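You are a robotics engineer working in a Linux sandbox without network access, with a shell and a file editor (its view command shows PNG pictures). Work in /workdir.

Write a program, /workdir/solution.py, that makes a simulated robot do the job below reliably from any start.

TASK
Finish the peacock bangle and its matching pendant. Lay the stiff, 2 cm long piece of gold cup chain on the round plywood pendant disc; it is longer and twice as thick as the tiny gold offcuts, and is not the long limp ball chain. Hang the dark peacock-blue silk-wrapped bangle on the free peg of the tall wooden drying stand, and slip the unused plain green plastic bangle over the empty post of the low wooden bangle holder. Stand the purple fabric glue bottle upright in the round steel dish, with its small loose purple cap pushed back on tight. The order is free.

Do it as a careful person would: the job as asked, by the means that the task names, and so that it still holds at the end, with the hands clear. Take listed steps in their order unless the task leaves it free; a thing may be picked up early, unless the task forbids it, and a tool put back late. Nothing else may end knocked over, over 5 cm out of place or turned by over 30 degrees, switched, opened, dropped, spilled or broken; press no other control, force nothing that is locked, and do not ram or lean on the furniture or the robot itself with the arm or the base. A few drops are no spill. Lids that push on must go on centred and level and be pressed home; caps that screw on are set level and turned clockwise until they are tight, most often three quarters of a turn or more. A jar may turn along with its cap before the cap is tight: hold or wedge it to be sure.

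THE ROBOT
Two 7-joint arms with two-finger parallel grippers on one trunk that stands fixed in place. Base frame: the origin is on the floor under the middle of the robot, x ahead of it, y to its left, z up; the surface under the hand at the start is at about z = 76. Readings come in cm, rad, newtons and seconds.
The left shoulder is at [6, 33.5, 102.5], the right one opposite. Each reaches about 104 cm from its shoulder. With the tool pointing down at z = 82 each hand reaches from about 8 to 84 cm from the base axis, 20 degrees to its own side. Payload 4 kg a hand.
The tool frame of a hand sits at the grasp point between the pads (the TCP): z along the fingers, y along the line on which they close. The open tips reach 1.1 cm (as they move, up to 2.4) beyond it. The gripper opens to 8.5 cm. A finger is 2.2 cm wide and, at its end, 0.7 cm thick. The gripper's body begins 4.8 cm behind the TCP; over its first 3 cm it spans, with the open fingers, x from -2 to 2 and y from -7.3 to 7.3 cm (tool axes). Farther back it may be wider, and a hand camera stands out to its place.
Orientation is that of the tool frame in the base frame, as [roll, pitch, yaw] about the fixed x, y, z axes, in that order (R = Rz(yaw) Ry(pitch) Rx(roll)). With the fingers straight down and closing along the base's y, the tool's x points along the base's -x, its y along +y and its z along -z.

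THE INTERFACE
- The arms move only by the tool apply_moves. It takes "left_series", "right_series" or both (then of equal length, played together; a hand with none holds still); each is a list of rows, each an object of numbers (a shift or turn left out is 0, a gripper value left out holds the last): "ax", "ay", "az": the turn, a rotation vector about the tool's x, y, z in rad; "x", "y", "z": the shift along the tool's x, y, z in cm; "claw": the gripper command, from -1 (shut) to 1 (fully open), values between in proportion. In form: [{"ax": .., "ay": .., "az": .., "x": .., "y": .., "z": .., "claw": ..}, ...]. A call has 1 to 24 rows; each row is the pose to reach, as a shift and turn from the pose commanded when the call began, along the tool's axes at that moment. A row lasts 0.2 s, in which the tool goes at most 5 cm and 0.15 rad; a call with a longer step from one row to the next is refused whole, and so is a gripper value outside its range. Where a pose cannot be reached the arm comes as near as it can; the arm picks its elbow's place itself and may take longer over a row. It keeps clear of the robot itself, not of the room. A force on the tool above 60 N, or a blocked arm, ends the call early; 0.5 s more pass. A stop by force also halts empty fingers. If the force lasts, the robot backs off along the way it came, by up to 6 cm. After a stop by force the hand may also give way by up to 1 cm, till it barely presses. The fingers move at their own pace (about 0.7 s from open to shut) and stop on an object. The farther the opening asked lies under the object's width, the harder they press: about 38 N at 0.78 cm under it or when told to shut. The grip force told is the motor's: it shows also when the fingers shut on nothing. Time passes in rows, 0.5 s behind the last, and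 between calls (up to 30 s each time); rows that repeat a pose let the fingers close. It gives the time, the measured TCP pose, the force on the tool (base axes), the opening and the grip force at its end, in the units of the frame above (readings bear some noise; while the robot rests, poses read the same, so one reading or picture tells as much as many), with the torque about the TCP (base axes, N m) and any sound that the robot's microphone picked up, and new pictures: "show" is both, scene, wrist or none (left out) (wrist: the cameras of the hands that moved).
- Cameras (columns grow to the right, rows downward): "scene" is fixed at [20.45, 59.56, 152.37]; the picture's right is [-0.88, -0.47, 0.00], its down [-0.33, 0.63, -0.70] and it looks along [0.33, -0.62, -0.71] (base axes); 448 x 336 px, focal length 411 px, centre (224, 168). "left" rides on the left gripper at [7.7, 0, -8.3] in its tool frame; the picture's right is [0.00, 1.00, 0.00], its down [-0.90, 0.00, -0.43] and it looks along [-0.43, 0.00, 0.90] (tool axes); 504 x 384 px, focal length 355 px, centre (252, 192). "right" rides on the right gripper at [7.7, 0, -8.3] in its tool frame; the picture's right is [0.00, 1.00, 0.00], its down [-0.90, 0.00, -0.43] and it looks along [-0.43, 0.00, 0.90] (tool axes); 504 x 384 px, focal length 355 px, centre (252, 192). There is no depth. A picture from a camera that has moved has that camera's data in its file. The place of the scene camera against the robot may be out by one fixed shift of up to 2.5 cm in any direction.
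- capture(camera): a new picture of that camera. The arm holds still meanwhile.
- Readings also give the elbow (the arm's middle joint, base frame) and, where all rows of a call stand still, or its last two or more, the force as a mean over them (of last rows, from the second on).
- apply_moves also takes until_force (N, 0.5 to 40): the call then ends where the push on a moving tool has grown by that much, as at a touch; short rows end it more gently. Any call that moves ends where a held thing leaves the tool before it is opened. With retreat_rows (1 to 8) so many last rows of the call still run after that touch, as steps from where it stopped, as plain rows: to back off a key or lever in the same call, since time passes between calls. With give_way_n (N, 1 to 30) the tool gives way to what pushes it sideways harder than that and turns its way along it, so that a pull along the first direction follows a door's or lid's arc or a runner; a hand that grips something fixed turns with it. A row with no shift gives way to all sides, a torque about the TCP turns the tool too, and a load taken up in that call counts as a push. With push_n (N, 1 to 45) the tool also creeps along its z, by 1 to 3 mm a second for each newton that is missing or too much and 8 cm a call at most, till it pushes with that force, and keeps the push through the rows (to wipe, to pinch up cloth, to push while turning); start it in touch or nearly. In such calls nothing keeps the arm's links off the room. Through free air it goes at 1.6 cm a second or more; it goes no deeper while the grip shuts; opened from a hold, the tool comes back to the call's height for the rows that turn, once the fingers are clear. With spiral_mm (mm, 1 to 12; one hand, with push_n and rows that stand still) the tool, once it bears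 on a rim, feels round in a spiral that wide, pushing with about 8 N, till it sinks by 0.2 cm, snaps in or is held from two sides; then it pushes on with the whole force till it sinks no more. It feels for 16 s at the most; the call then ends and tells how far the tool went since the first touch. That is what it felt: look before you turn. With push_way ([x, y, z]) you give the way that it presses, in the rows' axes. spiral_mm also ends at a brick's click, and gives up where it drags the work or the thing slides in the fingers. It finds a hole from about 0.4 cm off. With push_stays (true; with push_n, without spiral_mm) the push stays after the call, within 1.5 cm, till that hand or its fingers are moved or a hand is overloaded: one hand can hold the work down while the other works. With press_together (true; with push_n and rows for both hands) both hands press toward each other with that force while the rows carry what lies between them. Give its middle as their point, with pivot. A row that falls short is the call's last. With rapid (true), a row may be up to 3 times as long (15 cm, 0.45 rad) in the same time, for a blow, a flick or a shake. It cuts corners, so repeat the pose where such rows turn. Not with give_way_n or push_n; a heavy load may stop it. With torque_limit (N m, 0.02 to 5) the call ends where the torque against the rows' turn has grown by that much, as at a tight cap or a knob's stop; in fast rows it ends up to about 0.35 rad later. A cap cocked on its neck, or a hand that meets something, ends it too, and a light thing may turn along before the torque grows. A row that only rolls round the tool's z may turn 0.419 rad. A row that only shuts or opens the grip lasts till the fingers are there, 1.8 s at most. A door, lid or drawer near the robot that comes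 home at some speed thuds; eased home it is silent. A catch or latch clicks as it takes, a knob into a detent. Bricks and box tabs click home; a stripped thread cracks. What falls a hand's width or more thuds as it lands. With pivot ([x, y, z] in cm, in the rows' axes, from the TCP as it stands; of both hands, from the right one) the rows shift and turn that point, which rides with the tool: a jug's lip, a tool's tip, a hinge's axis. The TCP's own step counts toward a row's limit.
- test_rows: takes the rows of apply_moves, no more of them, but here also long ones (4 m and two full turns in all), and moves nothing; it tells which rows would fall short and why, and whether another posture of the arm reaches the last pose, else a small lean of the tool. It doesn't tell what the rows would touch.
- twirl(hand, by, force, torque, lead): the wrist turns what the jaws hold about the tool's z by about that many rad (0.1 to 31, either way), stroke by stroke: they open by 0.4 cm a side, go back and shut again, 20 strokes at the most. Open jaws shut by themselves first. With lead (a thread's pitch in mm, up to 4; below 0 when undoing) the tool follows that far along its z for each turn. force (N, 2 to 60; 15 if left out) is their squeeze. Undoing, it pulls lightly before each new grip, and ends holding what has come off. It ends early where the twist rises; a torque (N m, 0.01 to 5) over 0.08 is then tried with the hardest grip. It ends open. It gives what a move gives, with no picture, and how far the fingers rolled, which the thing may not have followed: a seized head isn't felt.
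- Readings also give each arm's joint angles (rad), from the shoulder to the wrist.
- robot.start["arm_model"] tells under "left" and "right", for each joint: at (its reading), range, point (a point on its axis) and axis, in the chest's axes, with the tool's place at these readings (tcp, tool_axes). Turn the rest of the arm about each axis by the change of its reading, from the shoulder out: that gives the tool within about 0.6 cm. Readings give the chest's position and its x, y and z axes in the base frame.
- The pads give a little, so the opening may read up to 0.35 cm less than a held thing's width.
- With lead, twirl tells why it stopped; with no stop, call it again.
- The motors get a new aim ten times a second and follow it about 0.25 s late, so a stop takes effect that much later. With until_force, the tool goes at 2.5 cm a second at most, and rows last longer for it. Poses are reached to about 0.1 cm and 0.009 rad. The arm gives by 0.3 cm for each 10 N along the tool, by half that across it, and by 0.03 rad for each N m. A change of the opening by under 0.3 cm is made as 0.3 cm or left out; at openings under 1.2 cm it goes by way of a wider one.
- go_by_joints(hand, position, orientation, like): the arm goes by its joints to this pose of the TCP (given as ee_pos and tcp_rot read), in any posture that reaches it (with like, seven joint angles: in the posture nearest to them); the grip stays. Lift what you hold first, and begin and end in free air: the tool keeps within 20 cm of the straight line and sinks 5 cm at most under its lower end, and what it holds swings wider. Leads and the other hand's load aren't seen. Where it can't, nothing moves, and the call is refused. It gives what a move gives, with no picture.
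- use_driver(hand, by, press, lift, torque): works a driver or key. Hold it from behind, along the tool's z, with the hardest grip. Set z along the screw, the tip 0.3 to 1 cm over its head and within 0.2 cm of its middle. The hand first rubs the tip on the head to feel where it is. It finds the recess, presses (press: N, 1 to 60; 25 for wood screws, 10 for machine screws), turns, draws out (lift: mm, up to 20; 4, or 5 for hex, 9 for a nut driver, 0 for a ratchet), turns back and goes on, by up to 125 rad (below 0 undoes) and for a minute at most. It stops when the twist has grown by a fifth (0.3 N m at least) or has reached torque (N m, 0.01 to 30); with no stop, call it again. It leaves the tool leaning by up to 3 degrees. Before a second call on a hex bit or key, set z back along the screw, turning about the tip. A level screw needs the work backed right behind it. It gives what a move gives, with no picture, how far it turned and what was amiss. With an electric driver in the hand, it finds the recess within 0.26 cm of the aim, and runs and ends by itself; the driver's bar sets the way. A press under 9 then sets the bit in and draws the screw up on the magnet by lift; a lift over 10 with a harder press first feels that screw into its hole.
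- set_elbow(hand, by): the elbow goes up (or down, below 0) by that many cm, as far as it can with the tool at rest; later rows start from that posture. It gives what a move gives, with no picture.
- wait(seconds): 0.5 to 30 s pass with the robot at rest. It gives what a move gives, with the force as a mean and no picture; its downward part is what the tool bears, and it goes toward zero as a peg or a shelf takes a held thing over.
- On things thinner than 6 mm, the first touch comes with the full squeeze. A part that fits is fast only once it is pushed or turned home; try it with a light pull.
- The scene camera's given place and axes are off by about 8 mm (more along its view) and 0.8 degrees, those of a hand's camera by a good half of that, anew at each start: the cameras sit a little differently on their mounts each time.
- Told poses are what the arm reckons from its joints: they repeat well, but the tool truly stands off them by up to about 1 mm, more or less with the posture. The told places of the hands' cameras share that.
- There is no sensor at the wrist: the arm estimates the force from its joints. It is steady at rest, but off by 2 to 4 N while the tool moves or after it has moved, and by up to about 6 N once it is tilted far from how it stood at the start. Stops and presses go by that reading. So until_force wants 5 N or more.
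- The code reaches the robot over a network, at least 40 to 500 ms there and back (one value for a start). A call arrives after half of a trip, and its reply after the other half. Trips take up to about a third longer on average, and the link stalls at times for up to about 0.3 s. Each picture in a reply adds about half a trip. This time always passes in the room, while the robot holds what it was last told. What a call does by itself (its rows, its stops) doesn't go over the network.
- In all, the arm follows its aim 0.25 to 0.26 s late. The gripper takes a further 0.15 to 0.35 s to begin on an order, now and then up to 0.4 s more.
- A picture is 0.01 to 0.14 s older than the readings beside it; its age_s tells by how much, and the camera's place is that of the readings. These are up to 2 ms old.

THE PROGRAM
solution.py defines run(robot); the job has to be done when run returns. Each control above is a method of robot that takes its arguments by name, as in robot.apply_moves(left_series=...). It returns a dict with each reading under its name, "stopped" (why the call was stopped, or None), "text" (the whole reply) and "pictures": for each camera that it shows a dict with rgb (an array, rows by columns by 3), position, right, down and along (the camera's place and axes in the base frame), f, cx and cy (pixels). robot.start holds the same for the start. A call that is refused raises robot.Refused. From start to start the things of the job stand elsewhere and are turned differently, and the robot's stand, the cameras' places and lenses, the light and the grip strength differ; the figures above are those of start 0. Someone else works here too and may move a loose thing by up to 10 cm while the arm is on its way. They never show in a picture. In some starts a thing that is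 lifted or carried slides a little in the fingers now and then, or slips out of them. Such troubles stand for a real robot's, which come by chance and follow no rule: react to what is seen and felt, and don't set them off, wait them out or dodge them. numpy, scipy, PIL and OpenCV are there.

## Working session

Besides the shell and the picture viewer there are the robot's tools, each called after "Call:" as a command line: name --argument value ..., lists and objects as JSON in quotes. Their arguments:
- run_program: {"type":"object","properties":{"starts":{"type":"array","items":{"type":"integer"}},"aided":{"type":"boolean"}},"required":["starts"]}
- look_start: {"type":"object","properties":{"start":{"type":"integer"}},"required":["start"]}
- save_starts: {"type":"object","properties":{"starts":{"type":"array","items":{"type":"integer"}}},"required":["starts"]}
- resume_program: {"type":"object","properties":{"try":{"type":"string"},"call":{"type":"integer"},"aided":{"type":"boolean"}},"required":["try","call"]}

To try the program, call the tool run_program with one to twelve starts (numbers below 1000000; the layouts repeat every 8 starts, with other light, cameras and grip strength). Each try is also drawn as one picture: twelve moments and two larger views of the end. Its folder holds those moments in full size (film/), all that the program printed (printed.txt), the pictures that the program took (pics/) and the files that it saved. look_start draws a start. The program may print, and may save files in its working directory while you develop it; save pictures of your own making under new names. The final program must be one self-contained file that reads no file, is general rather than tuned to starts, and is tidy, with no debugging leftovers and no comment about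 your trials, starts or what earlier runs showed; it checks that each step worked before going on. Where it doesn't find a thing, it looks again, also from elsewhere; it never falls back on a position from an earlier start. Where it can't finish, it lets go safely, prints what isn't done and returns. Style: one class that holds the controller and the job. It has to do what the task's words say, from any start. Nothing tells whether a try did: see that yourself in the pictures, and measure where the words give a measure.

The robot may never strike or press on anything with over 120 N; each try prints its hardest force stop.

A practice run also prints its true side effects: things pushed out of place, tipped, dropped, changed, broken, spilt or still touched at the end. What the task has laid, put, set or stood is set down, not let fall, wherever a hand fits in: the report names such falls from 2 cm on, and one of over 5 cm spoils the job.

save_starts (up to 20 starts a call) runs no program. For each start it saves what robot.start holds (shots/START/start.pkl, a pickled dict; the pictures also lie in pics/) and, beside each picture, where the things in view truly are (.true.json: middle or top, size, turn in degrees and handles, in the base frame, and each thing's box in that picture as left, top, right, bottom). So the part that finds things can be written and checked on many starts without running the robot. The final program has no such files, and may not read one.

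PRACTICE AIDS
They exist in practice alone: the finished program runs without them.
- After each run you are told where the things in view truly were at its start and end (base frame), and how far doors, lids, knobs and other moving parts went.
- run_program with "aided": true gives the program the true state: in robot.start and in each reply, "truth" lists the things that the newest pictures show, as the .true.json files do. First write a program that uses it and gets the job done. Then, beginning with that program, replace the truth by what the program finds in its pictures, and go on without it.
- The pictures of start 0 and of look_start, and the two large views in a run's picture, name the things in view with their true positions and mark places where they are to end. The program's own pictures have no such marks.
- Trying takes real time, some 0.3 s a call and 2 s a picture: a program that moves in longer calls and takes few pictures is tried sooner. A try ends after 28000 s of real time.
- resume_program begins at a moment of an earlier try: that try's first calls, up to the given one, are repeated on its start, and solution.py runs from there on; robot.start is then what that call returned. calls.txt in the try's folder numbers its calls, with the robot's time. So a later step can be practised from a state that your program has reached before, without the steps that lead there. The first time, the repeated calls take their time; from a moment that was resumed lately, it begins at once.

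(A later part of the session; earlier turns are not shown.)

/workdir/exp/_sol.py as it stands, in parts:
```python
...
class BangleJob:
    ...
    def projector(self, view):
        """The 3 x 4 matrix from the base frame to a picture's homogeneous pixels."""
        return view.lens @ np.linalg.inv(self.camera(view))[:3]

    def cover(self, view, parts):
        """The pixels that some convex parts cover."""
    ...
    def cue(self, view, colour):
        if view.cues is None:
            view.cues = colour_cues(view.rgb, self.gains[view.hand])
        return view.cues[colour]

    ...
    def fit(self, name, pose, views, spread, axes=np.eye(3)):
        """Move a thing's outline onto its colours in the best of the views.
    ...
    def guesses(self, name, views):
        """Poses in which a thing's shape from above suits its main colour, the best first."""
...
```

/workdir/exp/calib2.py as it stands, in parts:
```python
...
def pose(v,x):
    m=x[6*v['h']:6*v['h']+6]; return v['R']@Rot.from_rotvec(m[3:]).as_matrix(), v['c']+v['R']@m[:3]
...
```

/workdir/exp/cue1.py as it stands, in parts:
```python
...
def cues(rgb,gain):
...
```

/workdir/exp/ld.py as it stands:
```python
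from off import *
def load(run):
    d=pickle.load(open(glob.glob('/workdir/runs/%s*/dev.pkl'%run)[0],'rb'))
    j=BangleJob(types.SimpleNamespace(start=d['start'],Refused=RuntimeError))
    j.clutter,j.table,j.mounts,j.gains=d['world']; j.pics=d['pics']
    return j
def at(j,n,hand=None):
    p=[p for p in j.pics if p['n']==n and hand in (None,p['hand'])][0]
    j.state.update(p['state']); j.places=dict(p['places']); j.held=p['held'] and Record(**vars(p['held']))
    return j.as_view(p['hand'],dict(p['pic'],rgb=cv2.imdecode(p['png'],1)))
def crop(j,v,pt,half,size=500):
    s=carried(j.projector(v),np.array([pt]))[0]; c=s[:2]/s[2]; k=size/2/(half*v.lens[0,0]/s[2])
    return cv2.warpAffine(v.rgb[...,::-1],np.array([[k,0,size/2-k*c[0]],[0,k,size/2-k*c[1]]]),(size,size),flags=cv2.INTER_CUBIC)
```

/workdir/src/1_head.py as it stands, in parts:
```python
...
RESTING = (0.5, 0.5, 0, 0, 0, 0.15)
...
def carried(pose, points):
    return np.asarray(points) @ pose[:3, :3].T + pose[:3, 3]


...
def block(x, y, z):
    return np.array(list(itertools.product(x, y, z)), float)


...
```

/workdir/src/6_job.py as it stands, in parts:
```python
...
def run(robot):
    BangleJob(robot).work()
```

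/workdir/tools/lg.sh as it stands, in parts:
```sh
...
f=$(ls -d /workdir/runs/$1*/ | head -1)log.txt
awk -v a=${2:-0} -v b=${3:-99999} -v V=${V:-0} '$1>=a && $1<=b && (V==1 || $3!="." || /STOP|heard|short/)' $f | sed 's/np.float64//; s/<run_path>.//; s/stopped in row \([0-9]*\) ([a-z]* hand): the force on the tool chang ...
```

View /workdir/view/a.png

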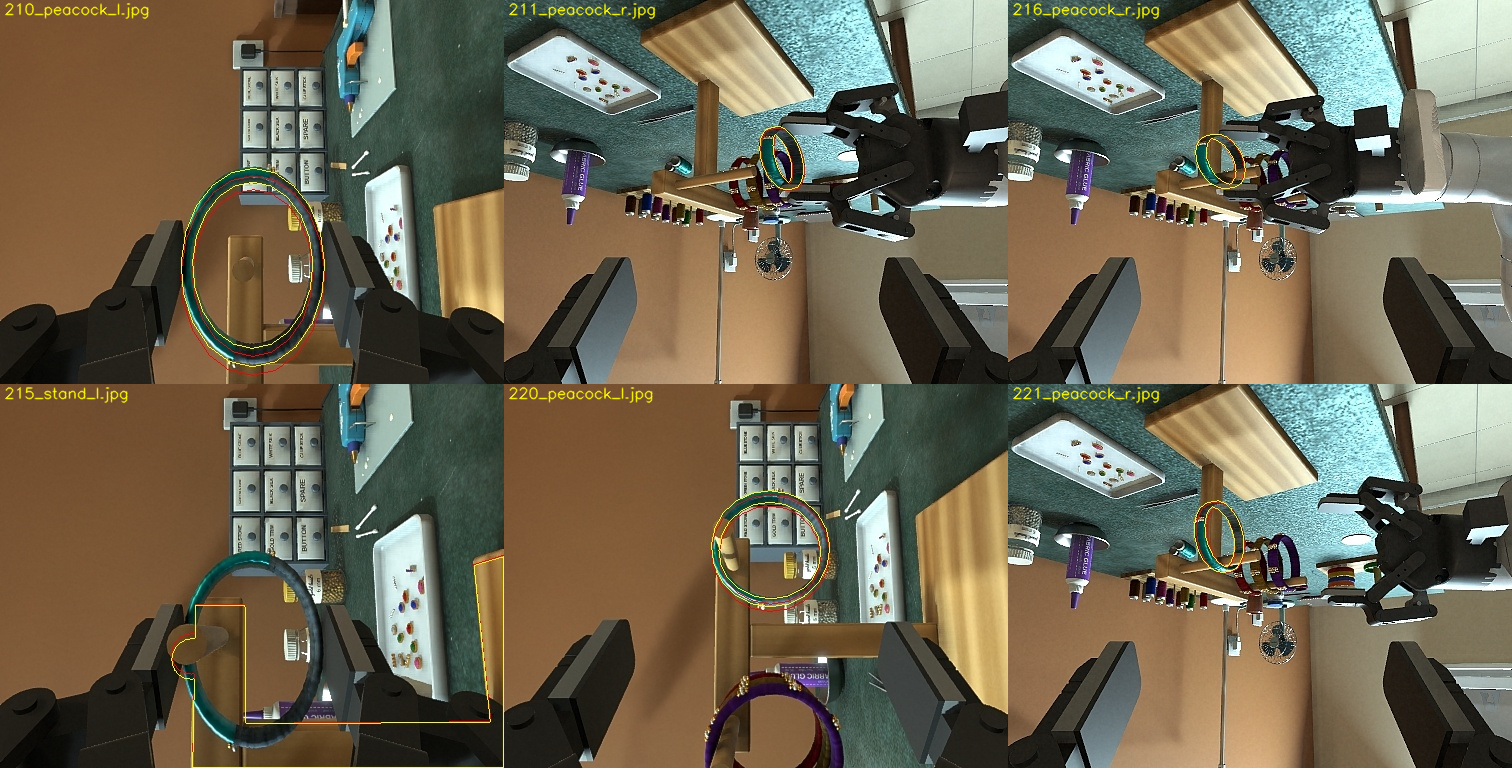

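```bash
cd /workdir/exp && cat > d1.py <<'E'
from ld import *
from multiprocessing import Pool
def one(run):
    j=load(run); vs=[at(j,p['n'],p['hand']) for p in j.pics[:18]]; at(j,j.pics[18]['n']); 
    true=j.places.pop('chain'); vs=[v for v in vs if v.told[2,2]<-0.55]
    f=j.fit('chain',true,vs,RESTING); o='%s true m%.2f c%.2f |'%(run[-2:],f.match,f.cluttered)
    for v in vs:
        j.cue(v,'gold'); v.cues['gold']=v.cues['gold']*~j.cover(v,[carried(true,block((-1.6,1.6),(-.8,.8),(0,.5)))])
    for g in j.guesses('chain',vs)[::2]:
        f=j.fit('chain',g,vs,RESTING); o+=' %s m%.2f r%.2f |'%(f.pose[:2,3].round(0),f.match,f.match*min(1,2*f.visible)-.5*f.cluttered)
    return o
if __name__=='__main__':
  with Pool(2) as P: print('\n'.join(P.map(one,['036_start%d'%s for s in range(40,48)]+['030_start%d'%s for s in range(32,40)])))
E
python3 d1.py
```

```text
40 true m0.83 c0.00 | [75.  4.] m0.53 r0.45 | [91. 54.] m0.63 r0.56 | [91. 54.] m0.65 r0.57 | [78. 55.] m0.43 r0.37 |
41 true m0.70 c0.01 | [75. 15.] m0.44 r0.34 | [50. 31.] m0.00 r0.00 | [44. 31.] m0.00 r0.00 | [53. 31.] m0.00 r0.00 |
42 true m0.80 c0.00 | [80. 10.] m0.46 r0.31 | [49. 26.] m0.00 r0.00 | [85. 61.] m-0.14 r-0.16 | [85. 61.] m-0.09 r-0.16 |
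43 true m0.70 c0.05 | [75. 10.] m0.50 r0.41 | [75. 10.] m0.44 r0.34 | [44. 26.] m0.00 r0.00 | [78. 61.] m0.43 r0.37 |
44 true m0.82 c0.01 | [ 69. -59.] m0.53 r0.38 | [ 69. -59.] m0.53 r0.38 | [70.  9.] m0.53 r0.43 | [ 70. -59.] m0.29 r0.14 |
45 true m0.71 c0.00 | [49. 31.] m0.00 r0.00 | [80. 15.] m0.46 r0.35 | [56. 31.] m0.00 r0.00 | [49. 31.] m0.00 r0.00 |
46 true m0.73 c0.00 | [80.  4.] m0.53 r0.44 | [96. 54.] m0.71 r0.65 | [96. 54.] m0.71 r0.65 | [ 96. -42.] m0.48 r0.26 |
47 true m0.77 c0.00 | [70. 10.] m0.48 r0.41 | [108.  39.] m0.59 r0.29 | [108.  39.] m0.59 r0.29 | [70. 10.] m0.44 r0.36 |
32 true m0.84 c0.00 | [91. 54.] m0.65 r0.57 | [75.  4.] m0.50 r0.42 | [91. 54.] m0.65 r0.56 | [79. 56.] m0.39 r0.31 |
33 true m0.69 c0.01 | [75. 14.] m0.49 r0.41 | [75. 14.] m0.45 r0.37 | [95. 55.] m0.48 r0.09 | [95. 55.] m0.48 r0.10 |
34 true m0.79 c0.00 | [80.  9.] m0.45 r0.36 | [101.  49.] m0.58 r0.22 | [101.  49.] m0.59 r0.22 | [49. 26.] m0.00 r0.00 |
35 true m0.76 c0.04 | [75.  9.] m0.55 r0.45 | [75.  9.] m0.53 r0.42 | [79. 60.] m0.44 r0.34 | [79. 60.] m0.44 r0.34 |
36 true m0.81 c0.02 | [ 70. -59.] m0.51 r0.34 | [ 69. -59.] m0.49 r0.33 | [70. 10.] m0.53 r0.42 | [70. 10.] m0.51 r0.40 |
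37 true m0.68 c0.00 | [56. 31.] m0.00 r0.00 | [57. 31.] m0.00 r0.00 | [80. 14.] m0.42 r0.33 | [56. 31.] m0.00 r0.00 |
38 true m0.79 c0.00 | [96. 54.] m0.77 r0.72 | [96. 54.] m0.78 r0.72 | [80.  5.] m0.46 r0.38 | [101.  43.] m0.48 r0.11 |
39 true m0.69 c0.00 | [70. 10.] m0.48 r0.38 | [39. 26.] m0.00 r0.00 | [70. 10.] m0.45 r0.36 | [ 70. -59.] m0.34 r0.10 |
```

```bash
cd /workdir/exp && cat > d2.py <<'E'
from ld import *
import re
ims=[]
for run in ('030_start38','036_start46','036_start40','036_start43','036_start44','036_start47'):
    j=load(run); vs=[at(j,p['n'],p['hand']) for p in j.pics[:18]]; at(j,j.pics[18]['n'])
    if run=='030_start38':
        for v in vs:
            s=carried(j.projector(v),np.array([[96,54,76.2]]))[0]
            if 0<s[0]/s[2]<504 and 0<s[1]/s[2]<384 and len(ims)<3: ims.append(crop(j,v,[96,54,76.2],8,400))
    log=open(glob.glob('../runs/%s/log.txt'%run)[0]).read()
    o=run
    for n in [int(a) for a in re.findall(r'^\s*(\d+)\s+\d+ FIT peacock  \[[^\]]* 76\.\d+ *\]',log,re.M)][:2]:
        v=at(j,n); j.places.pop('chain',None); res=[]
        for g in j.guesses('chain',[v])[::2]:
            f=j.fit('chain',g,[v],RESTING); res.append((round(f.match,2),round(f.cluttered,2),f.pose[:2,3].round(0)))
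        o+=' | '+str(sorted(res,key=lambda r:-r[0])[:2])
    print(o)
cv2.imwrite('../view/a.png',np.hstack(ims))
E
python3 d2.py | sed 's/np.float64//g; s/array//g'; grep -h "FIT chain" ../runs/03[0678]*/log.txt | awk '{for(i=1;i<=NF;i++) if($i ~ /^m-?[0-9]/) printf "%s ", substr($i,2)}' | tr ' ' '\n' | sort -n | tr '\n' ' '
```

```text
-0.16 -0.15 -0.10 0.00 0.00 0.00 0.00 0.00 0.00 0.00 0.00 0.00 0.00 0.00 0.00 0.00 0.15 0.37 0.43 0.46 0.50 0.53 0.56 0.56 0.57 0.57 0.57 0.58 0.58 0.58 0.60 0.60 0.62 0.62 0.63 0.65 0.65 0.65 0.68 0.69 0.69 0.70 0.70 0.70 0.70 0.70 0.71 0.72 0.72 0.73 0.74 0.75 0.76 0.76 0.76 0.76 0.77 0.77 0.77 0.77 0.78 0.78 0.78 0.78 0.78 0.79 0.79 0.79 0.79 0.80 0.81 0.81 0.81 0.82 0.82 0.82 0.83 0.83 0.83 0.83 0.83 0.83 0.83 0.83 0.83 0.84 0.84 0.84 0.84 0.84 0.84 0.85 0.85 0.85 0.85 0.85 0.86 0.86 0.86 0.86 0.86 0.87 0.87 0.87 0.87 0.87 0.87 0.87 0.87 0.87 0.87 0.88 0.88 0.88 0.88 0.88 0.88 0.88 0.88 0.88 0.88 0.88 0.88 0.89 0.89 0.89 0.89 0.89 0.89 0.89 0.89 0.89 0.89 0.90 0.90 0.90 0.90 0.90 0.90 0.90 0.90 0.90 0.90 0.90 0.90 0.90 0.90 0.90 0.91 0.91 0.91 0.91 0.91 0.91 0.91 0.91 0.91 0.92 0.92 0.92 0.92 0.93 0.93 0.93 0.94 0.94 Traceback (most recent call last):
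  File "/workdir/exp/d2.py", line 13, in <module>
    v=at(j,n); j.places.pop('chain',None); res=[]
  File "/workdir/exp/ld.py", line 8, in at
    p=[p for p in j.pics if p['n']==n and hand in (None,p['hand'])][0]
      ~~~~~~~~~~~~~~~~~~~~~~~~~~~~~~~~~~~~~~~~~~~~~~~~~~~~~~~~~~~~~^^^
IndexError: list index out of range
```

View /workdir/view/a.png

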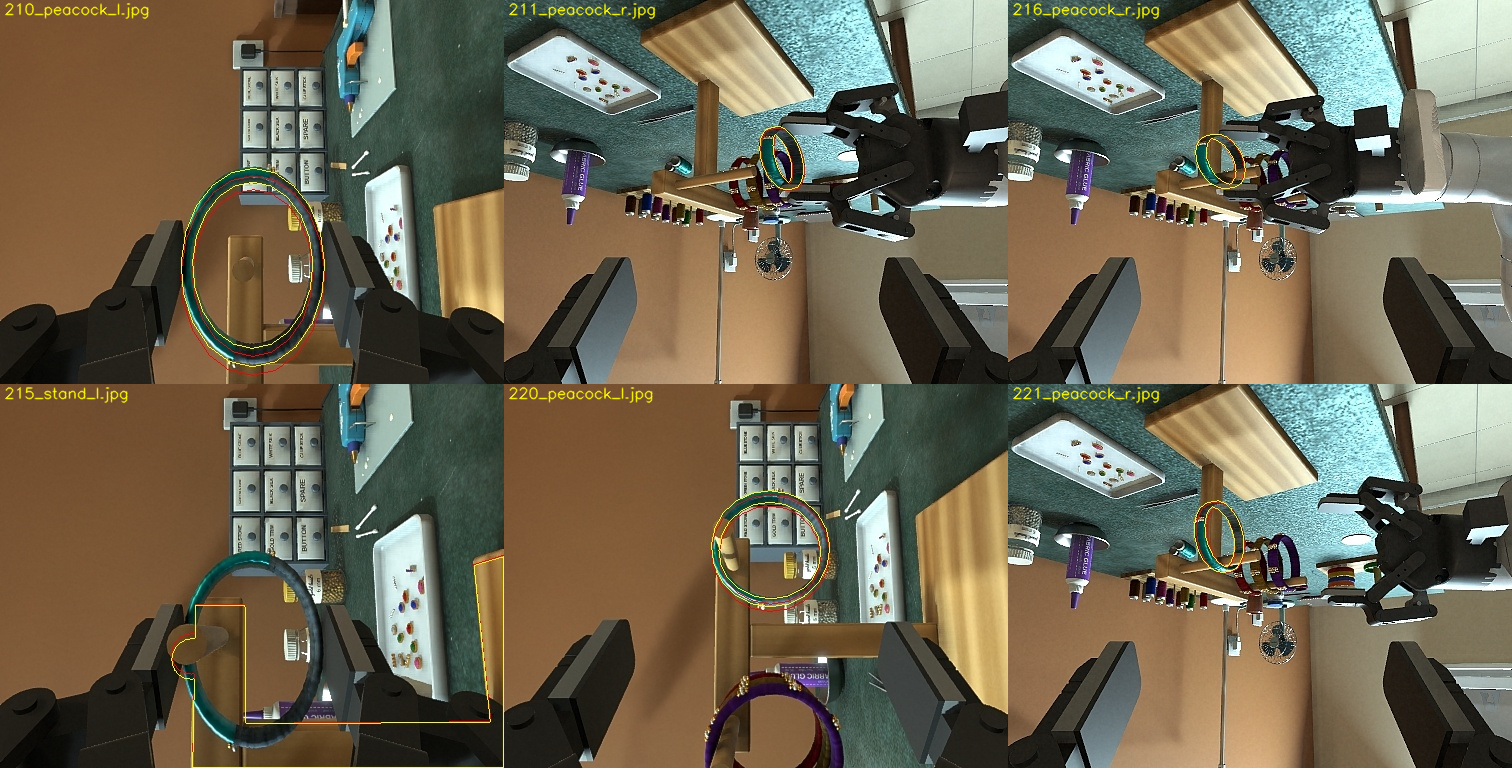

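```bash
cd /workdir; ls; wc -l src/*.py; cat build.sh
```

```text
__pycache__
build.sh
exp
pics
runs
shots
solution.py
src
start0
tools
view
  374 src/1_head.py
   91 src/2_core.py
  340 src/3_vision.py
  216 src/4_plan.py
  176 src/5_move.py
  380 src/6_job.py
   90 src/dev.py
   20 src/resume.py
 1687 total
#!/bin/bash
cd /workdir; cat src/[0-9]*.py > solution.py; [ "$1" = dev ] && cat src/dev.py >> solution.py; python3 -m py_compile solution.py && wc -l solution.py
```

```bash
cd /workdir; cat src/1_head.py src/2_core.py
```

```text
"""Finish the peacock bangle and its pendant with a two-armed robot.

The hand cameras survey the table and are calibrated on its grain. Each thing is a set of convex
parts whose outline is fitted to colour cues in several pictures. Grips and placings are chosen
by the room that they leave to hand and arm. Every pick and every placing is checked by eye just
before and just after it, and a step that did not work is planned anew from what is seen.

Lengths are in cm. A pose is a 4 x 4 matrix in the base frame.
"""
import contextlib
import itertools
from operator import itemgetter
from types import SimpleNamespace as Record

import cv2
import numpy as np
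from scipy.ndimage import (binary_dilation, binary_erosion, map_coordinates, maximum_filter1d,
                           median_filter)
from scipy.optimize import least_squares, minimize
from scipy.spatial import ConvexHull
from scipy.spatial.transform import Rotation

HANDS = ('left', 'right')
OTHER = {'left': 'right', 'right': 'left'}
SIDE = {'left': 1, 'right': -1}
AHEAD, LEFT, UP = np.eye(3)
DEGREE = np.pi / 180

TABLE_HEIGHT = 76.0                                          # refined by the calibration
WORK_AREA = ((20, 116), (-62, 62))

# What goes where, in the order of work.
DESTINATIONS = {'bottle': 'dish', 'cap': 'bottle', 'green': 'holder', 'peacock': 'stand',
                'chain': 'disc'}
BANGLES = ('green', 'peacock')
WATCHED = ('bottle', 'cap', 'peacock')                       # the free hand watches these being put
EXPOSED = ('peacock', 'bottle')                              # later steps could knock these down

STAND_OFF = 9.0                                              # a straight approach or retreat
CARRY_HEIGHT = 3.0                                           # of a load's underside over the table
CREEP = np.array([0.92, 0.6, 0.28, -0.04, -0.36])            # openings past a width, to shut softly
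TOUCH = 40.0                                                 # the planning cost of a collision

# Errors that a fit allows for: shifts along x, y, z and turns about them.
RESTING = (0.5, 0.5, 0, 0, 0, 0.15)
LOOSE = (0.8, 0.8, 0.8, 0.25, 0.25, 0.25)
SLID = (0.4, 0.03, 0.4, 0, 0, 0)
SLID_AND_TURNED = (0.4, 0.03, 0.4, 0, 0.15, 0)

# Camera places (x, y, z) and tool headings and tilts of the left hand's survey; the right mirrors.
SURVEY = ((52, 32, 124, 15, 20), (50, 10, 122, -55, 20), (66, 2, 120, -35, 30),
          (84, 6, 118, -15, 40), (88, 26, 120, 5, 38), (74, 22, 120, 35, 32),
          (64, 20, 114, 55, 30), (48, 30, 116, -5, 45))


def handling(squeeze=0, nods=(0,), **more):
    """Describe how a thing is taken and put.

    contact: where the pads meet its axis; sink: how far their lowest corner goes below that.
    floor: how high they stay over its underside.
    angles: between the fingers and its axis, the best first.
    width: where it is gripped; reads: the openings that prove a grip.
    opening, squeeze: the openings asked before and while it is held.
    nods: the tilts at which it may be let go, as it rights itself from them.
    run_up: the straight last stretch of a placing; play: the error that may be taken out unseen.
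    limits: how far it may end beside, short of and past its goal, and how many degrees askew.
    """
    return Record(squeeze=squeeze, nods=nods, **more)


HANDLING = {
    'bottle': handling(contact=7.2, sink=1.3, floor=0.5, angles=(57, 50, 64, 72, 82),
                       width=3.8, reads=(3.2, 4.3), opening=6.0,
                       run_up=4.5, play=1.0, limits=(1.6, 0.7, 0.7, 7)),
    'cap': handling(contact=1.7, sink=0.8, floor=0.2, angles=(55, 47, 63, 75, 90, 105),
                    width=1.2, reads=(0.7, 1.8), opening=2.5,
                    run_up=4.1, play=0.15, limits=(0.5, 0.9, 0.9, 15)),
    'green': handling(contact=0, sink=0.6, floor=0.12, angles=(27, 35, 43, 50),
                      width=6.8, reads=(6.0, 7.4), opening=8.3, nods=(0, -6, 6, -12, 12),
                      run_up=10.0, play=1.5, limits=(3.0, 1.0, 1.0, 25)),
    'peacock': handling(contact=0, sink=0.6, floor=0.12, angles=(35, 27, 43, 50),
                        width=6.9, reads=(4.2, 5.9), opening=8.5, squeeze=4.8, nods=(0, -8, 8),
                        run_up=7.0, play=1.0, limits=(1.7, 3.0, 5.0, 60)),
    'chain': handling(contact=0.2, sink=0, floor=0.4, angles=(0, 8, 16, 24, 32),
                      width=0.37, reads=(0.28, 0.6), opening=1.6,
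                      run_up=3.5, play=1.5, limits=(1.8, 0.7, 0.7, 20)),
}


# ---------------------------------------------------------------------------------- geometry

def frame(axes=np.eye(3), place=(0, 0, 0)):
    pose = np.eye(4)
    pose[:3, :3], pose[:3, 3] = axes, place
    return pose


def turn(vector):
    return cv2.Rodrigues(np.array(vector, float))[0]


def turn_vector(axes):
    return Rotation.from_matrix(axes).as_rotvec()


def swing(source, target):
    """The rotation vector that takes one unit vector to another by the shortest way."""
    normal = np.cross(source, target)
    sine = np.linalg.norm(normal)
    return normal * np.arctan2(sine, source @ target) / max(sine, 1e-9)


def wrapped(angle):
    return (angle + np.pi) % (2 * np.pi) - np.pi


def carried(pose, points):
    return np.asarray(points) @ pose[:3, :3].T + pose[:3, 3]


def shifted(pose, by):
    return frame(pose[:3, :3], pose[:3, 3] + by)


def apart(first, second):
    """The distance and the angle between two poses."""
    return (np.linalg.norm(first[:3, 3] - second[:3, 3]),
            np.linalg.norm(turn_vector(first[:3, :3].T @ second[:3, :3])))


def between(start, end, stride=3.5):
    """Poses on the straight way from one pose to another, each within one row of the last."""
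    distance, angle = apart(start, end)
    count = int(max(distance / stride, angle / 0.12)) + 1
    vector = turn_vector(start[:3, :3].T @ end[:3, :3])
    return [frame(start[:3, :3] @ turn(vector * share),
                  start[:3, 3] + (end[:3, 3] - start[:3, 3]) * share)
            for share in np.arange(1, count + 1) / count]


def along(stations, stride=3.5):
    """Poses on the straight ways from each station to the next."""
    return [pose for leg in zip(stations, stations[1:]) for pose in between(*leg, stride)]


def drawn_back(tool, by):
    return shifted(tool, -by * tool[:3, 2])


def leaning(heading, tilt, flipped=False):
    """Tool axes with the fingers leaning from straight down towards a heading.

    The camera is on the upper side of the hand, or on the lower side when flipped.
    """
    down = np.diag([-1, 1, -1] if flipped else [1, -1, -1])
    return turn(UP * heading) @ turn(-LEFT * tilt) @ down


def from_segment(points, start, end):
    """The distances of points from a line segment."""
    line = end - start
    share = np.clip((points - start) @ line / (line @ line), 0, 1)
    return np.linalg.norm(points - start - share[:, None] * line, axis=1)


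def ramp(values, low, high):
    return np.clip((values - low) / (high - low), 0, 1)


def paint(canvas, pixels, value):
    """Fill the convex hull of some pixel positions."""
    hull = cv2.convexHull(np.round(np.clip(pixels, -5e3, 5e3) * 16).astype(np.int32))
    cv2.fillConvexPoly(canvas, hull, value, cv2.LINE_8, 4)


# ------------------------------------------------------------------------------------ shapes

def block(x, y, z):
    return np.array(list(itertools.product(x, y, z)), float)


def revolved(sections, angles=np.arange(20) * np.pi / 10):
    """Corners of (radius, height) sections turned about z."""
    return np.array([[r * np.cos(a), r * np.sin(a), z] for r, z in sections for a in angles])


def hollow(sections, count=20):
    """A ring with this cross-section, as convex pieces."""
    return [revolved(sections, np.array([i, i + 1]) * 2 * np.pi / count) for i in range(count)]


def rod(radius, start, end):
    start, end = np.array(start, float), np.array(end, float)
    length = np.linalg.norm(end - start)
    pose = frame(turn(swing(UP, (end - start) / length)), start)
    return carried(pose, revolved([(radius, 0), (radius, length)]))


def skin(parts, spacing=0.4):
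    """Points that cover the surfaces of convex parts."""
    points = []
    for corners in parts:
        for a, b, c in corners[ConvexHull(corners).simplices]:
            steps = int(max(map(np.linalg.norm, (a - b, b - c, c - a))) / spacing) + 1
            i, j = np.tril_indices(steps + 1)
            points.append(a + np.outer(i / steps, b - a) + np.outer(j / steps, c - b))
    points = np.concatenate(points)
    return points[np.unique(np.round(points / spacing), axis=0, return_index=True)[1]]


def thing(title, parts, rests, level, round_when_upright=True, solid=None, aloof=1, vague=()):
    """Describe a thing.

    parts: (colour cue, corners) of its convex parts; the first cue is its main colour.
    rests: (axes, height of its origin) for each way in which it may lie, the safest first.
    level: the height in its own frame at which its main colour is looked for.
    solid: its parts as an obstacle, if they differ from those that are seen.
    aloof: how much its main colour just beside its outline counts against a match.
    vague: colours that shade or lettering give its main colour; they count neither way.
    """
    corners = np.concatenate([part for _, part in parts])
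    low, high = corners.min(axis=0), corners.max(axis=0)
    return Record(title=title, parts=parts, rests=rests, level=level, corners=corners,
                  colours=list(dict.fromkeys(colour for colour, _ in parts)), least_match=0.4,
                  middle=(low + high) / 2, extent=high - low, size=np.linalg.norm(high - low),
                  round_when_upright=round_when_upright, aloof=aloof, vague=vague,
                  points=skin(solid or [part for _, part in parts]))


def from_thing(points, name, pose):
    """The distances of points from the cylinder that a thing fills."""
    shape = THINGS[name]
    x, y, z = (carried(np.linalg.inv(pose), points) - shape.middle).T
    beyond = np.array([np.hypot(x, y), abs(z)]) - shape.extent[::2, None] / 2
    return np.hypot(*np.maximum(beyond, 0))


UPRIGHT, LYING, MIRRORED = np.eye(3), turn(LEFT * np.pi / 2), np.diag([1, -1, 1])
PEG_TIP, PEG_RADIUS = np.array([-5.5, -5.5, 16.2]), 0.5      # the free peg runs along +x
POST_FOOT, POST_HEIGHT = np.array([-4.6, 0, 1.4]), 7.7       # the empty post
DISH_FLOOR, DISC_TOP, CAP_SEAT, NOZZLE_TIP = 0.7, 0.3, 12.1, 14.6
BANGLE_BORE = 3.1
BANGLE = hollow([(BANGLE_BORE, -0.58), (BANGLE_BORE, 0.58), (3.45, 0.35), (3.45, -0.35)])

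THINGS = {
    'bottle': thing(
        'glue bottle',
        [('purple', revolved([(1.9, 0), (1.9, 9.9)])),
         ('white', revolved([(1.9, 9.9), (1.7, 10.4), (1.15, 10.8)])),
         ('white', revolved([(1.15, 10.8), (1.15, CAP_SEAT)])),
         ('white', revolved([(0.48, CAP_SEAT), (0.13, NOZZLE_TIP)]))],
        [(LYING, 1.9), (UPRIGHT, 0), (turn(LEFT * 65 * DEGREE), 2.4)], 5,
        vague=('black', 'white')),
    'cap': thing(
        'glue cap', [('purple', revolved([(0.7, 0), (0.45, 3)]))],
        [(turn(LEFT * 95 * DEGREE), 0.7), (UPRIGHT, 0)], 1.5, vague=('black',)),
    'green': thing(
        'green bangle', [('green', part) for part in BANGLE], [(UPRIGHT, 0.6), (UPRIGHT, 2)], 0),
    'peacock': thing(
        'peacock bangle', [('peacock', part) for part in BANGLE], [(UPRIGHT, 0.6), (UPRIGHT, 2)], 0,
        vague=('grey',)),
    'stand': thing(
        'drying stand',
        [('wood', block((-6, 6), (-10, 10), (0, 1.4))),
         ('wood', block((3.5, 5.5), (-1.25, 1.25), (1.4, 15))),
         ('wood', block((3.5, 5.5), (-7.5, 7.5), (15, 17.5))),
         ('wood', rod(PEG_RADIUS, PEG_TIP, PEG_TIP + 9 * AHEAD)),
         ('wood', rod(PEG_RADIUS, (-5.5, 5.5, 16.2), (3.5, 5.5, 16.2))),
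         ('thing', rod(3.6, (-3.4, 5.5, 13.7), (2.6, 5.5, 13.7)))],
        [(UPRIGHT, 0), (MIRRORED, 0)], 1.4, round_when_upright=False),
    'holder': thing(
        'bangle holder',
        [('wood', block((-9.5, 9.5), (-5, 5), (0, 1.4))),
         ('wood', rod(0.9, POST_FOOT, POST_FOOT + POST_HEIGHT * UP)),
         ('wood', rod(0.9, (4.6, 0, 7.5), (4.6, 0, 9.1))),
         ('thing', rod(3.4, (4.6, 0, 1.4), (4.6, 0, 7.5)))],
        [(UPRIGHT, 0)], 1.4, round_when_upright=False),
    'dish': thing(
        'steel dish', [('thing', revolved([(3.2, 1), (4.75, 3.1)]))], [(UPRIGHT, 0)], 3.1,
        solid=hollow([(2.6, DISH_FLOOR), (3.4, 0), (4.6, 3.1), (4.75, 3.1)])),
    'disc': thing(
        'pendant disc', [('wood', revolved([(3, 0), (3, DISC_TOP)]))], [(UPRIGHT, 0)], DISC_TOP),
    'chain': thing(
        'cup chain', [('gold', block((-1, 1), (-0.19, 0.19), (0, 0.35)))],
        [(UPRIGHT, 0), (UPRIGHT, DISC_TOP)], 0.2, round_when_upright=False, aloof=3),
}


# -------------------------------------------------------------------------------------- hand

CAMERA_PLACE = np.array([7.7, 0, -8.3])                      # in the tool frame
PAD_HALF_WIDTH, FULL_OPENING, LINK_RADIUS = 1.1, 8.5, 4.8


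def tip_reach(opening):
    """How far the finger tips stand beyond the tool's centre; their links swing on an arc."""
    return np.sqrt(5.75 ** 2 - (opening / 2 - 0.55) ** 2) - 3.3


def hand_boxes(opening):
    """The hand as rounded boxes in the tool frame, and the room that each should keep."""
    tip, half = tip_reach(opening), opening / 2
    finger = [((-1.1, 1.1), (half, half + 0.65), (tip - 3.75, tip), 0, 0.5),
              ((-0.8, 0.8), (half + 0.65, half + 1.25), (tip - 4.5, tip - 0.5), 0, 0.5),
              ((-1.5, 1.5), (half, half + 3), (tip - 6.2, tip - 3.75), 0, 1.2),
              ((-2, 2), (0.8 * half, 5.6 + 0.2 * opening), (-9.8, tip - 6), 0, 1.5)]
    body = [((-2, 2), (-2.5, 2.5), (-10, -4.8), 0, 1.5),
            ((-5.4, -3), (-2, 2), (-12, -8.2), 0, 2),
            ((4, 10), (-1.3, 1.3), (-11.7, -8.3), 0, 2),
            ((3.5, 8), (-4.6, 4.6), (-16.4, -14.2), 0, 2.5),
            ((0, 0), (0, 0), (-25, -11), 3.9, 2.5),
            ((0, 0), (0, 0), (-31, -28), 5.5, 3)]
    mirror = [(x, (-y[1], -y[0]), z, radius, room) for x, y, z, radius, room in finger]
    boxes = finger + mirror + body
    limits = np.array([box[:3] for box in boxes], float)
    return Record(middle=limits.mean(axis=2), half=np.ptp(limits, axis=2) / 2,
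                  radius=np.array([box[3] for box in boxes]),
                  room=np.array([box[4] for box in boxes]))


def hand_parts(opening, margin):
    """The corners of the hand's boxes, grown by a margin."""
    boxes = hand_boxes(opening)
    halves = boxes.half + boxes.radius[:, None] + margin
    return boxes.middle[:, None] + halves[:, None] * block((-1, 1), (-1, 1), (-1, 1))


# ------------------------------------------------------------------------------------ colour

TABLE_COLOUR = np.array([0.66, 1, 0.92])


def white_balance(pictures):
    """Channel gains that bring the green table top to its reference colour."""
    pixels = np.concatenate([cv2.blur(rgb, (5, 5))[::6, ::6].reshape(-1, 3) for rgb in pictures])
    pixels = pixels + 1.0
    red, green = pixels[:, 0], pixels[:, 1]
    table = pixels[(green > 1.12 * red) & (green > 40) & (green < 130)]
    return TABLE_COLOUR / np.median(table / table[:, 1:2], axis=0) if len(table) else np.ones(3)


def colour_cues(rgb, gains):
    """For each colour, how much every pixel looks like it (0 to 1); 'thing' is all but table."""
    gains = gains.astype(np.float32)
    image = cv2.GaussianBlur(rgb.astype(np.float32), (0, 0), 0.7) * gains
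    logs = np.log(image + 6)
    red, blue = logs[..., 0] - logs[..., 1], logs[..., 2] - logs[..., 1]
    yellow = np.log((image[..., 0] + 20) / (image[..., 2] + 20))
    spot = cv2.getStructuringElement(cv2.MORPH_ELLIPSE, (17, 17))
    thin_yellow = cv2.morphologyEx(yellow, cv2.MORPH_TOPHAT, spot)
    thin_dark = cv2.morphologyEx(np.log(image[..., 2] + 20), cv2.MORPH_BLACKHAT, spot)
    gold_on_table = ramp(thin_yellow, 0.15, 0.7) * ramp(yellow, -0.1, 0.15)
    gold_on_wood = (ramp(thin_yellow, 0.08, 0.25) * ramp(thin_dark, 0.15, 0.4)
                    * ramp(yellow - thin_yellow, 0, 0.1))
    purple = ramp(blue, 0.2, 0.45) * ramp(red, -0.1, 0.05) * ramp(blue - red, -0.1, 0.1)
    green = ramp(red, -0.5, -0.75) * ramp(blue, -0.18, -0.32)
    green_by_wood = ramp(red, -0.15, -0.3) * ramp(blue, -0.35, -0.5)
    teal = ramp(red, -0.55, -0.75) * ramp(blue, -0.2, -0.1)
    slate = ramp(blue, 0.02, 0.09) * ramp(red, -0.05, -0.15)
    bright, light = image.min(axis=2), cv2.blur(image.max(axis=2), (3, 3))
    warm = ramp(red, -0.28, -0.16)
    return {
        'purple': cv2.morphologyEx(purple, cv2.MORPH_CLOSE, np.ones((7, 7))),
        'green': np.maximum(green, green_by_wood),
        'peacock': np.maximum(teal, slate) * ramp(blue, 0.4, 0.3),
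        'gold': np.maximum(gold_on_table, gold_on_wood) * ramp(blue, 0.1, 0) * ramp(red, 0.8, 0.6),
        'white': warm * ramp(bright, 35, 65) * ramp(abs(blue + 0.03), 0.27, 0.17),
        'black': ramp(light, 38, 24) * ramp(red, -0.2, -0.1),
        'grey': ramp(light, 75, 55) * ramp(abs(red + 0.07), 0.27, 0.17),
        'wood': warm * np.maximum(ramp(blue, -0.08, -0.18), ramp(bright, 170, 200)),
        'thing': np.maximum.reduce([warm, ramp(blue, 0.08, 0.2), ramp(blue, -0.25, -0.35),
                                    ramp(red, -0.65, -0.85)]),
    }


class Setback(Exception):
    """A step did not work out and has to be planned anew."""


class BangleJob:
    """The controller and the job."""

    def __init__(self, robot):
        self.robot = robot
        self.state = dict(robot.start)
        self.random = np.random.default_rng(0)
        self.table, self.table_edge = TABLE_HEIGHT, WORK_AREA[0][0]
        self.mounts = {hand: np.eye(4) for hand in HANDS}    # corrections of the told cameras
        self.gains = {hand: np.ones(3) for hand in HANDS}
        self.arms = {hand: self.measure_arm(robot.start['arm_model'][hand]) for hand in HANDS}
        self.clutter = np.empty((0, 3))                      # points on all that is not the job's
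        self.places = {}                                     # poses of the things that lie free
        self.threads = np.empty((0, 3))                      # where they lie on the green bangle
        self.snags = 0                                       # how often one came up with it
        self.held = None                                     # name, hand and pose in the tool
        self.last_seen = {}                                  # where things were before they went
        self.way_out = None                                  # hand and stations to back off along
        self.capped = False                                  # the cap has been heard to snap on
        self.calibrated = False
        self.spare_surveys = 0
        self.false_leads = []                                # names and places that led to nothing
        self.failed = []                                     # plans whose grasp did not work

    # -------------------------------------------------------------------------------- readings

    def call(self, control, **arguments):
        reply = getattr(self.robot, control)(**arguments)
        self.state.update(reply)
        if self.held and self.held.name == 'cap' and 'snap' in reply['text']:
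            self.capped = True
        return reply

    def tool(self, hand):
        axes = Rotation.from_euler('xyz', self.state[hand + '_tcp_rot']).as_matrix()
        return frame(axes, self.state[hand + '_ee_pos'])

    def opening(self, hand):
        return float(np.clip(self.state[hand + '_opening'], 0, FULL_OPENING))

    def is_laden(self, hand):
        return self.held is not None and self.held.hand == hand

    def load(self, tool):
        """The corners of the held thing for a pose of the tool."""
        return carried(tool @ self.held.grip, THINGS[self.held.name].corners)

    def feels_held(self):
        hand = self.held.hand
        return self.opening(hand) > 0.2 and self.state[hand + '_grasp_force'] > 1

    def squash(self):
        """The share of its width that the held thing keeps between the pads."""
        rule = HANDLING[self.held.name]
        return self.opening(self.held.hand) / rule.width if rule.squeeze else 1

    def known(self):
        """The poses of all things whose place is known, the held one included."""
        if not self.held:
            return dict(self.places)
        return {**self.places, self.held.name: self.tool(self.held.hand) @ self.held.grip}

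    def known_parts(self, but=None):
        return [carried(pose, corners) for name, pose in self.known().items() if name != but
                for _, corners in THINGS[name].parts]

    def measure_arm(self, model):
        """An arm's shoulder, the lengths of its links, and points on its upper arm when parked."""
        shoulder, elbow, wrist, tool = \
            np.array(model['point'][1::2] + [model['tcp']]) + self.state['chest position']
        upper = np.linalg.norm(elbow - shoulder)
        return Record(shoulder=shoulder, upper=upper, fore=np.linalg.norm(wrist - elbow),
                      hand=np.linalg.norm(tool - wrist),
                      parked=skin([rod(LINK_RADIUS + 4, shoulder, shoulder + upper * UP)], 2.5))

    def arm_parts(self, hand, margin):
        """An arm as it stands, as short convex parts."""
        tool, arm = self.tool(hand), self.arms[hand]
        parts = list(carried(tool, hand_parts(self.opening(hand), margin)))
        joints = [tool[:3, 3] - arm.hand * tool[:3, 2], self.state[hand + '_elbow'],
                  arm.shoulder, arm.shoulder - 28 * UP]
        for start, end in zip(joints, joints[1:]):
            stations = np.linspace(start, end, 9)
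            parts += [rod(LINK_RADIUS + 1 + margin, a, b) for a, b in zip(stations, stations[1:])]
        return parts
```

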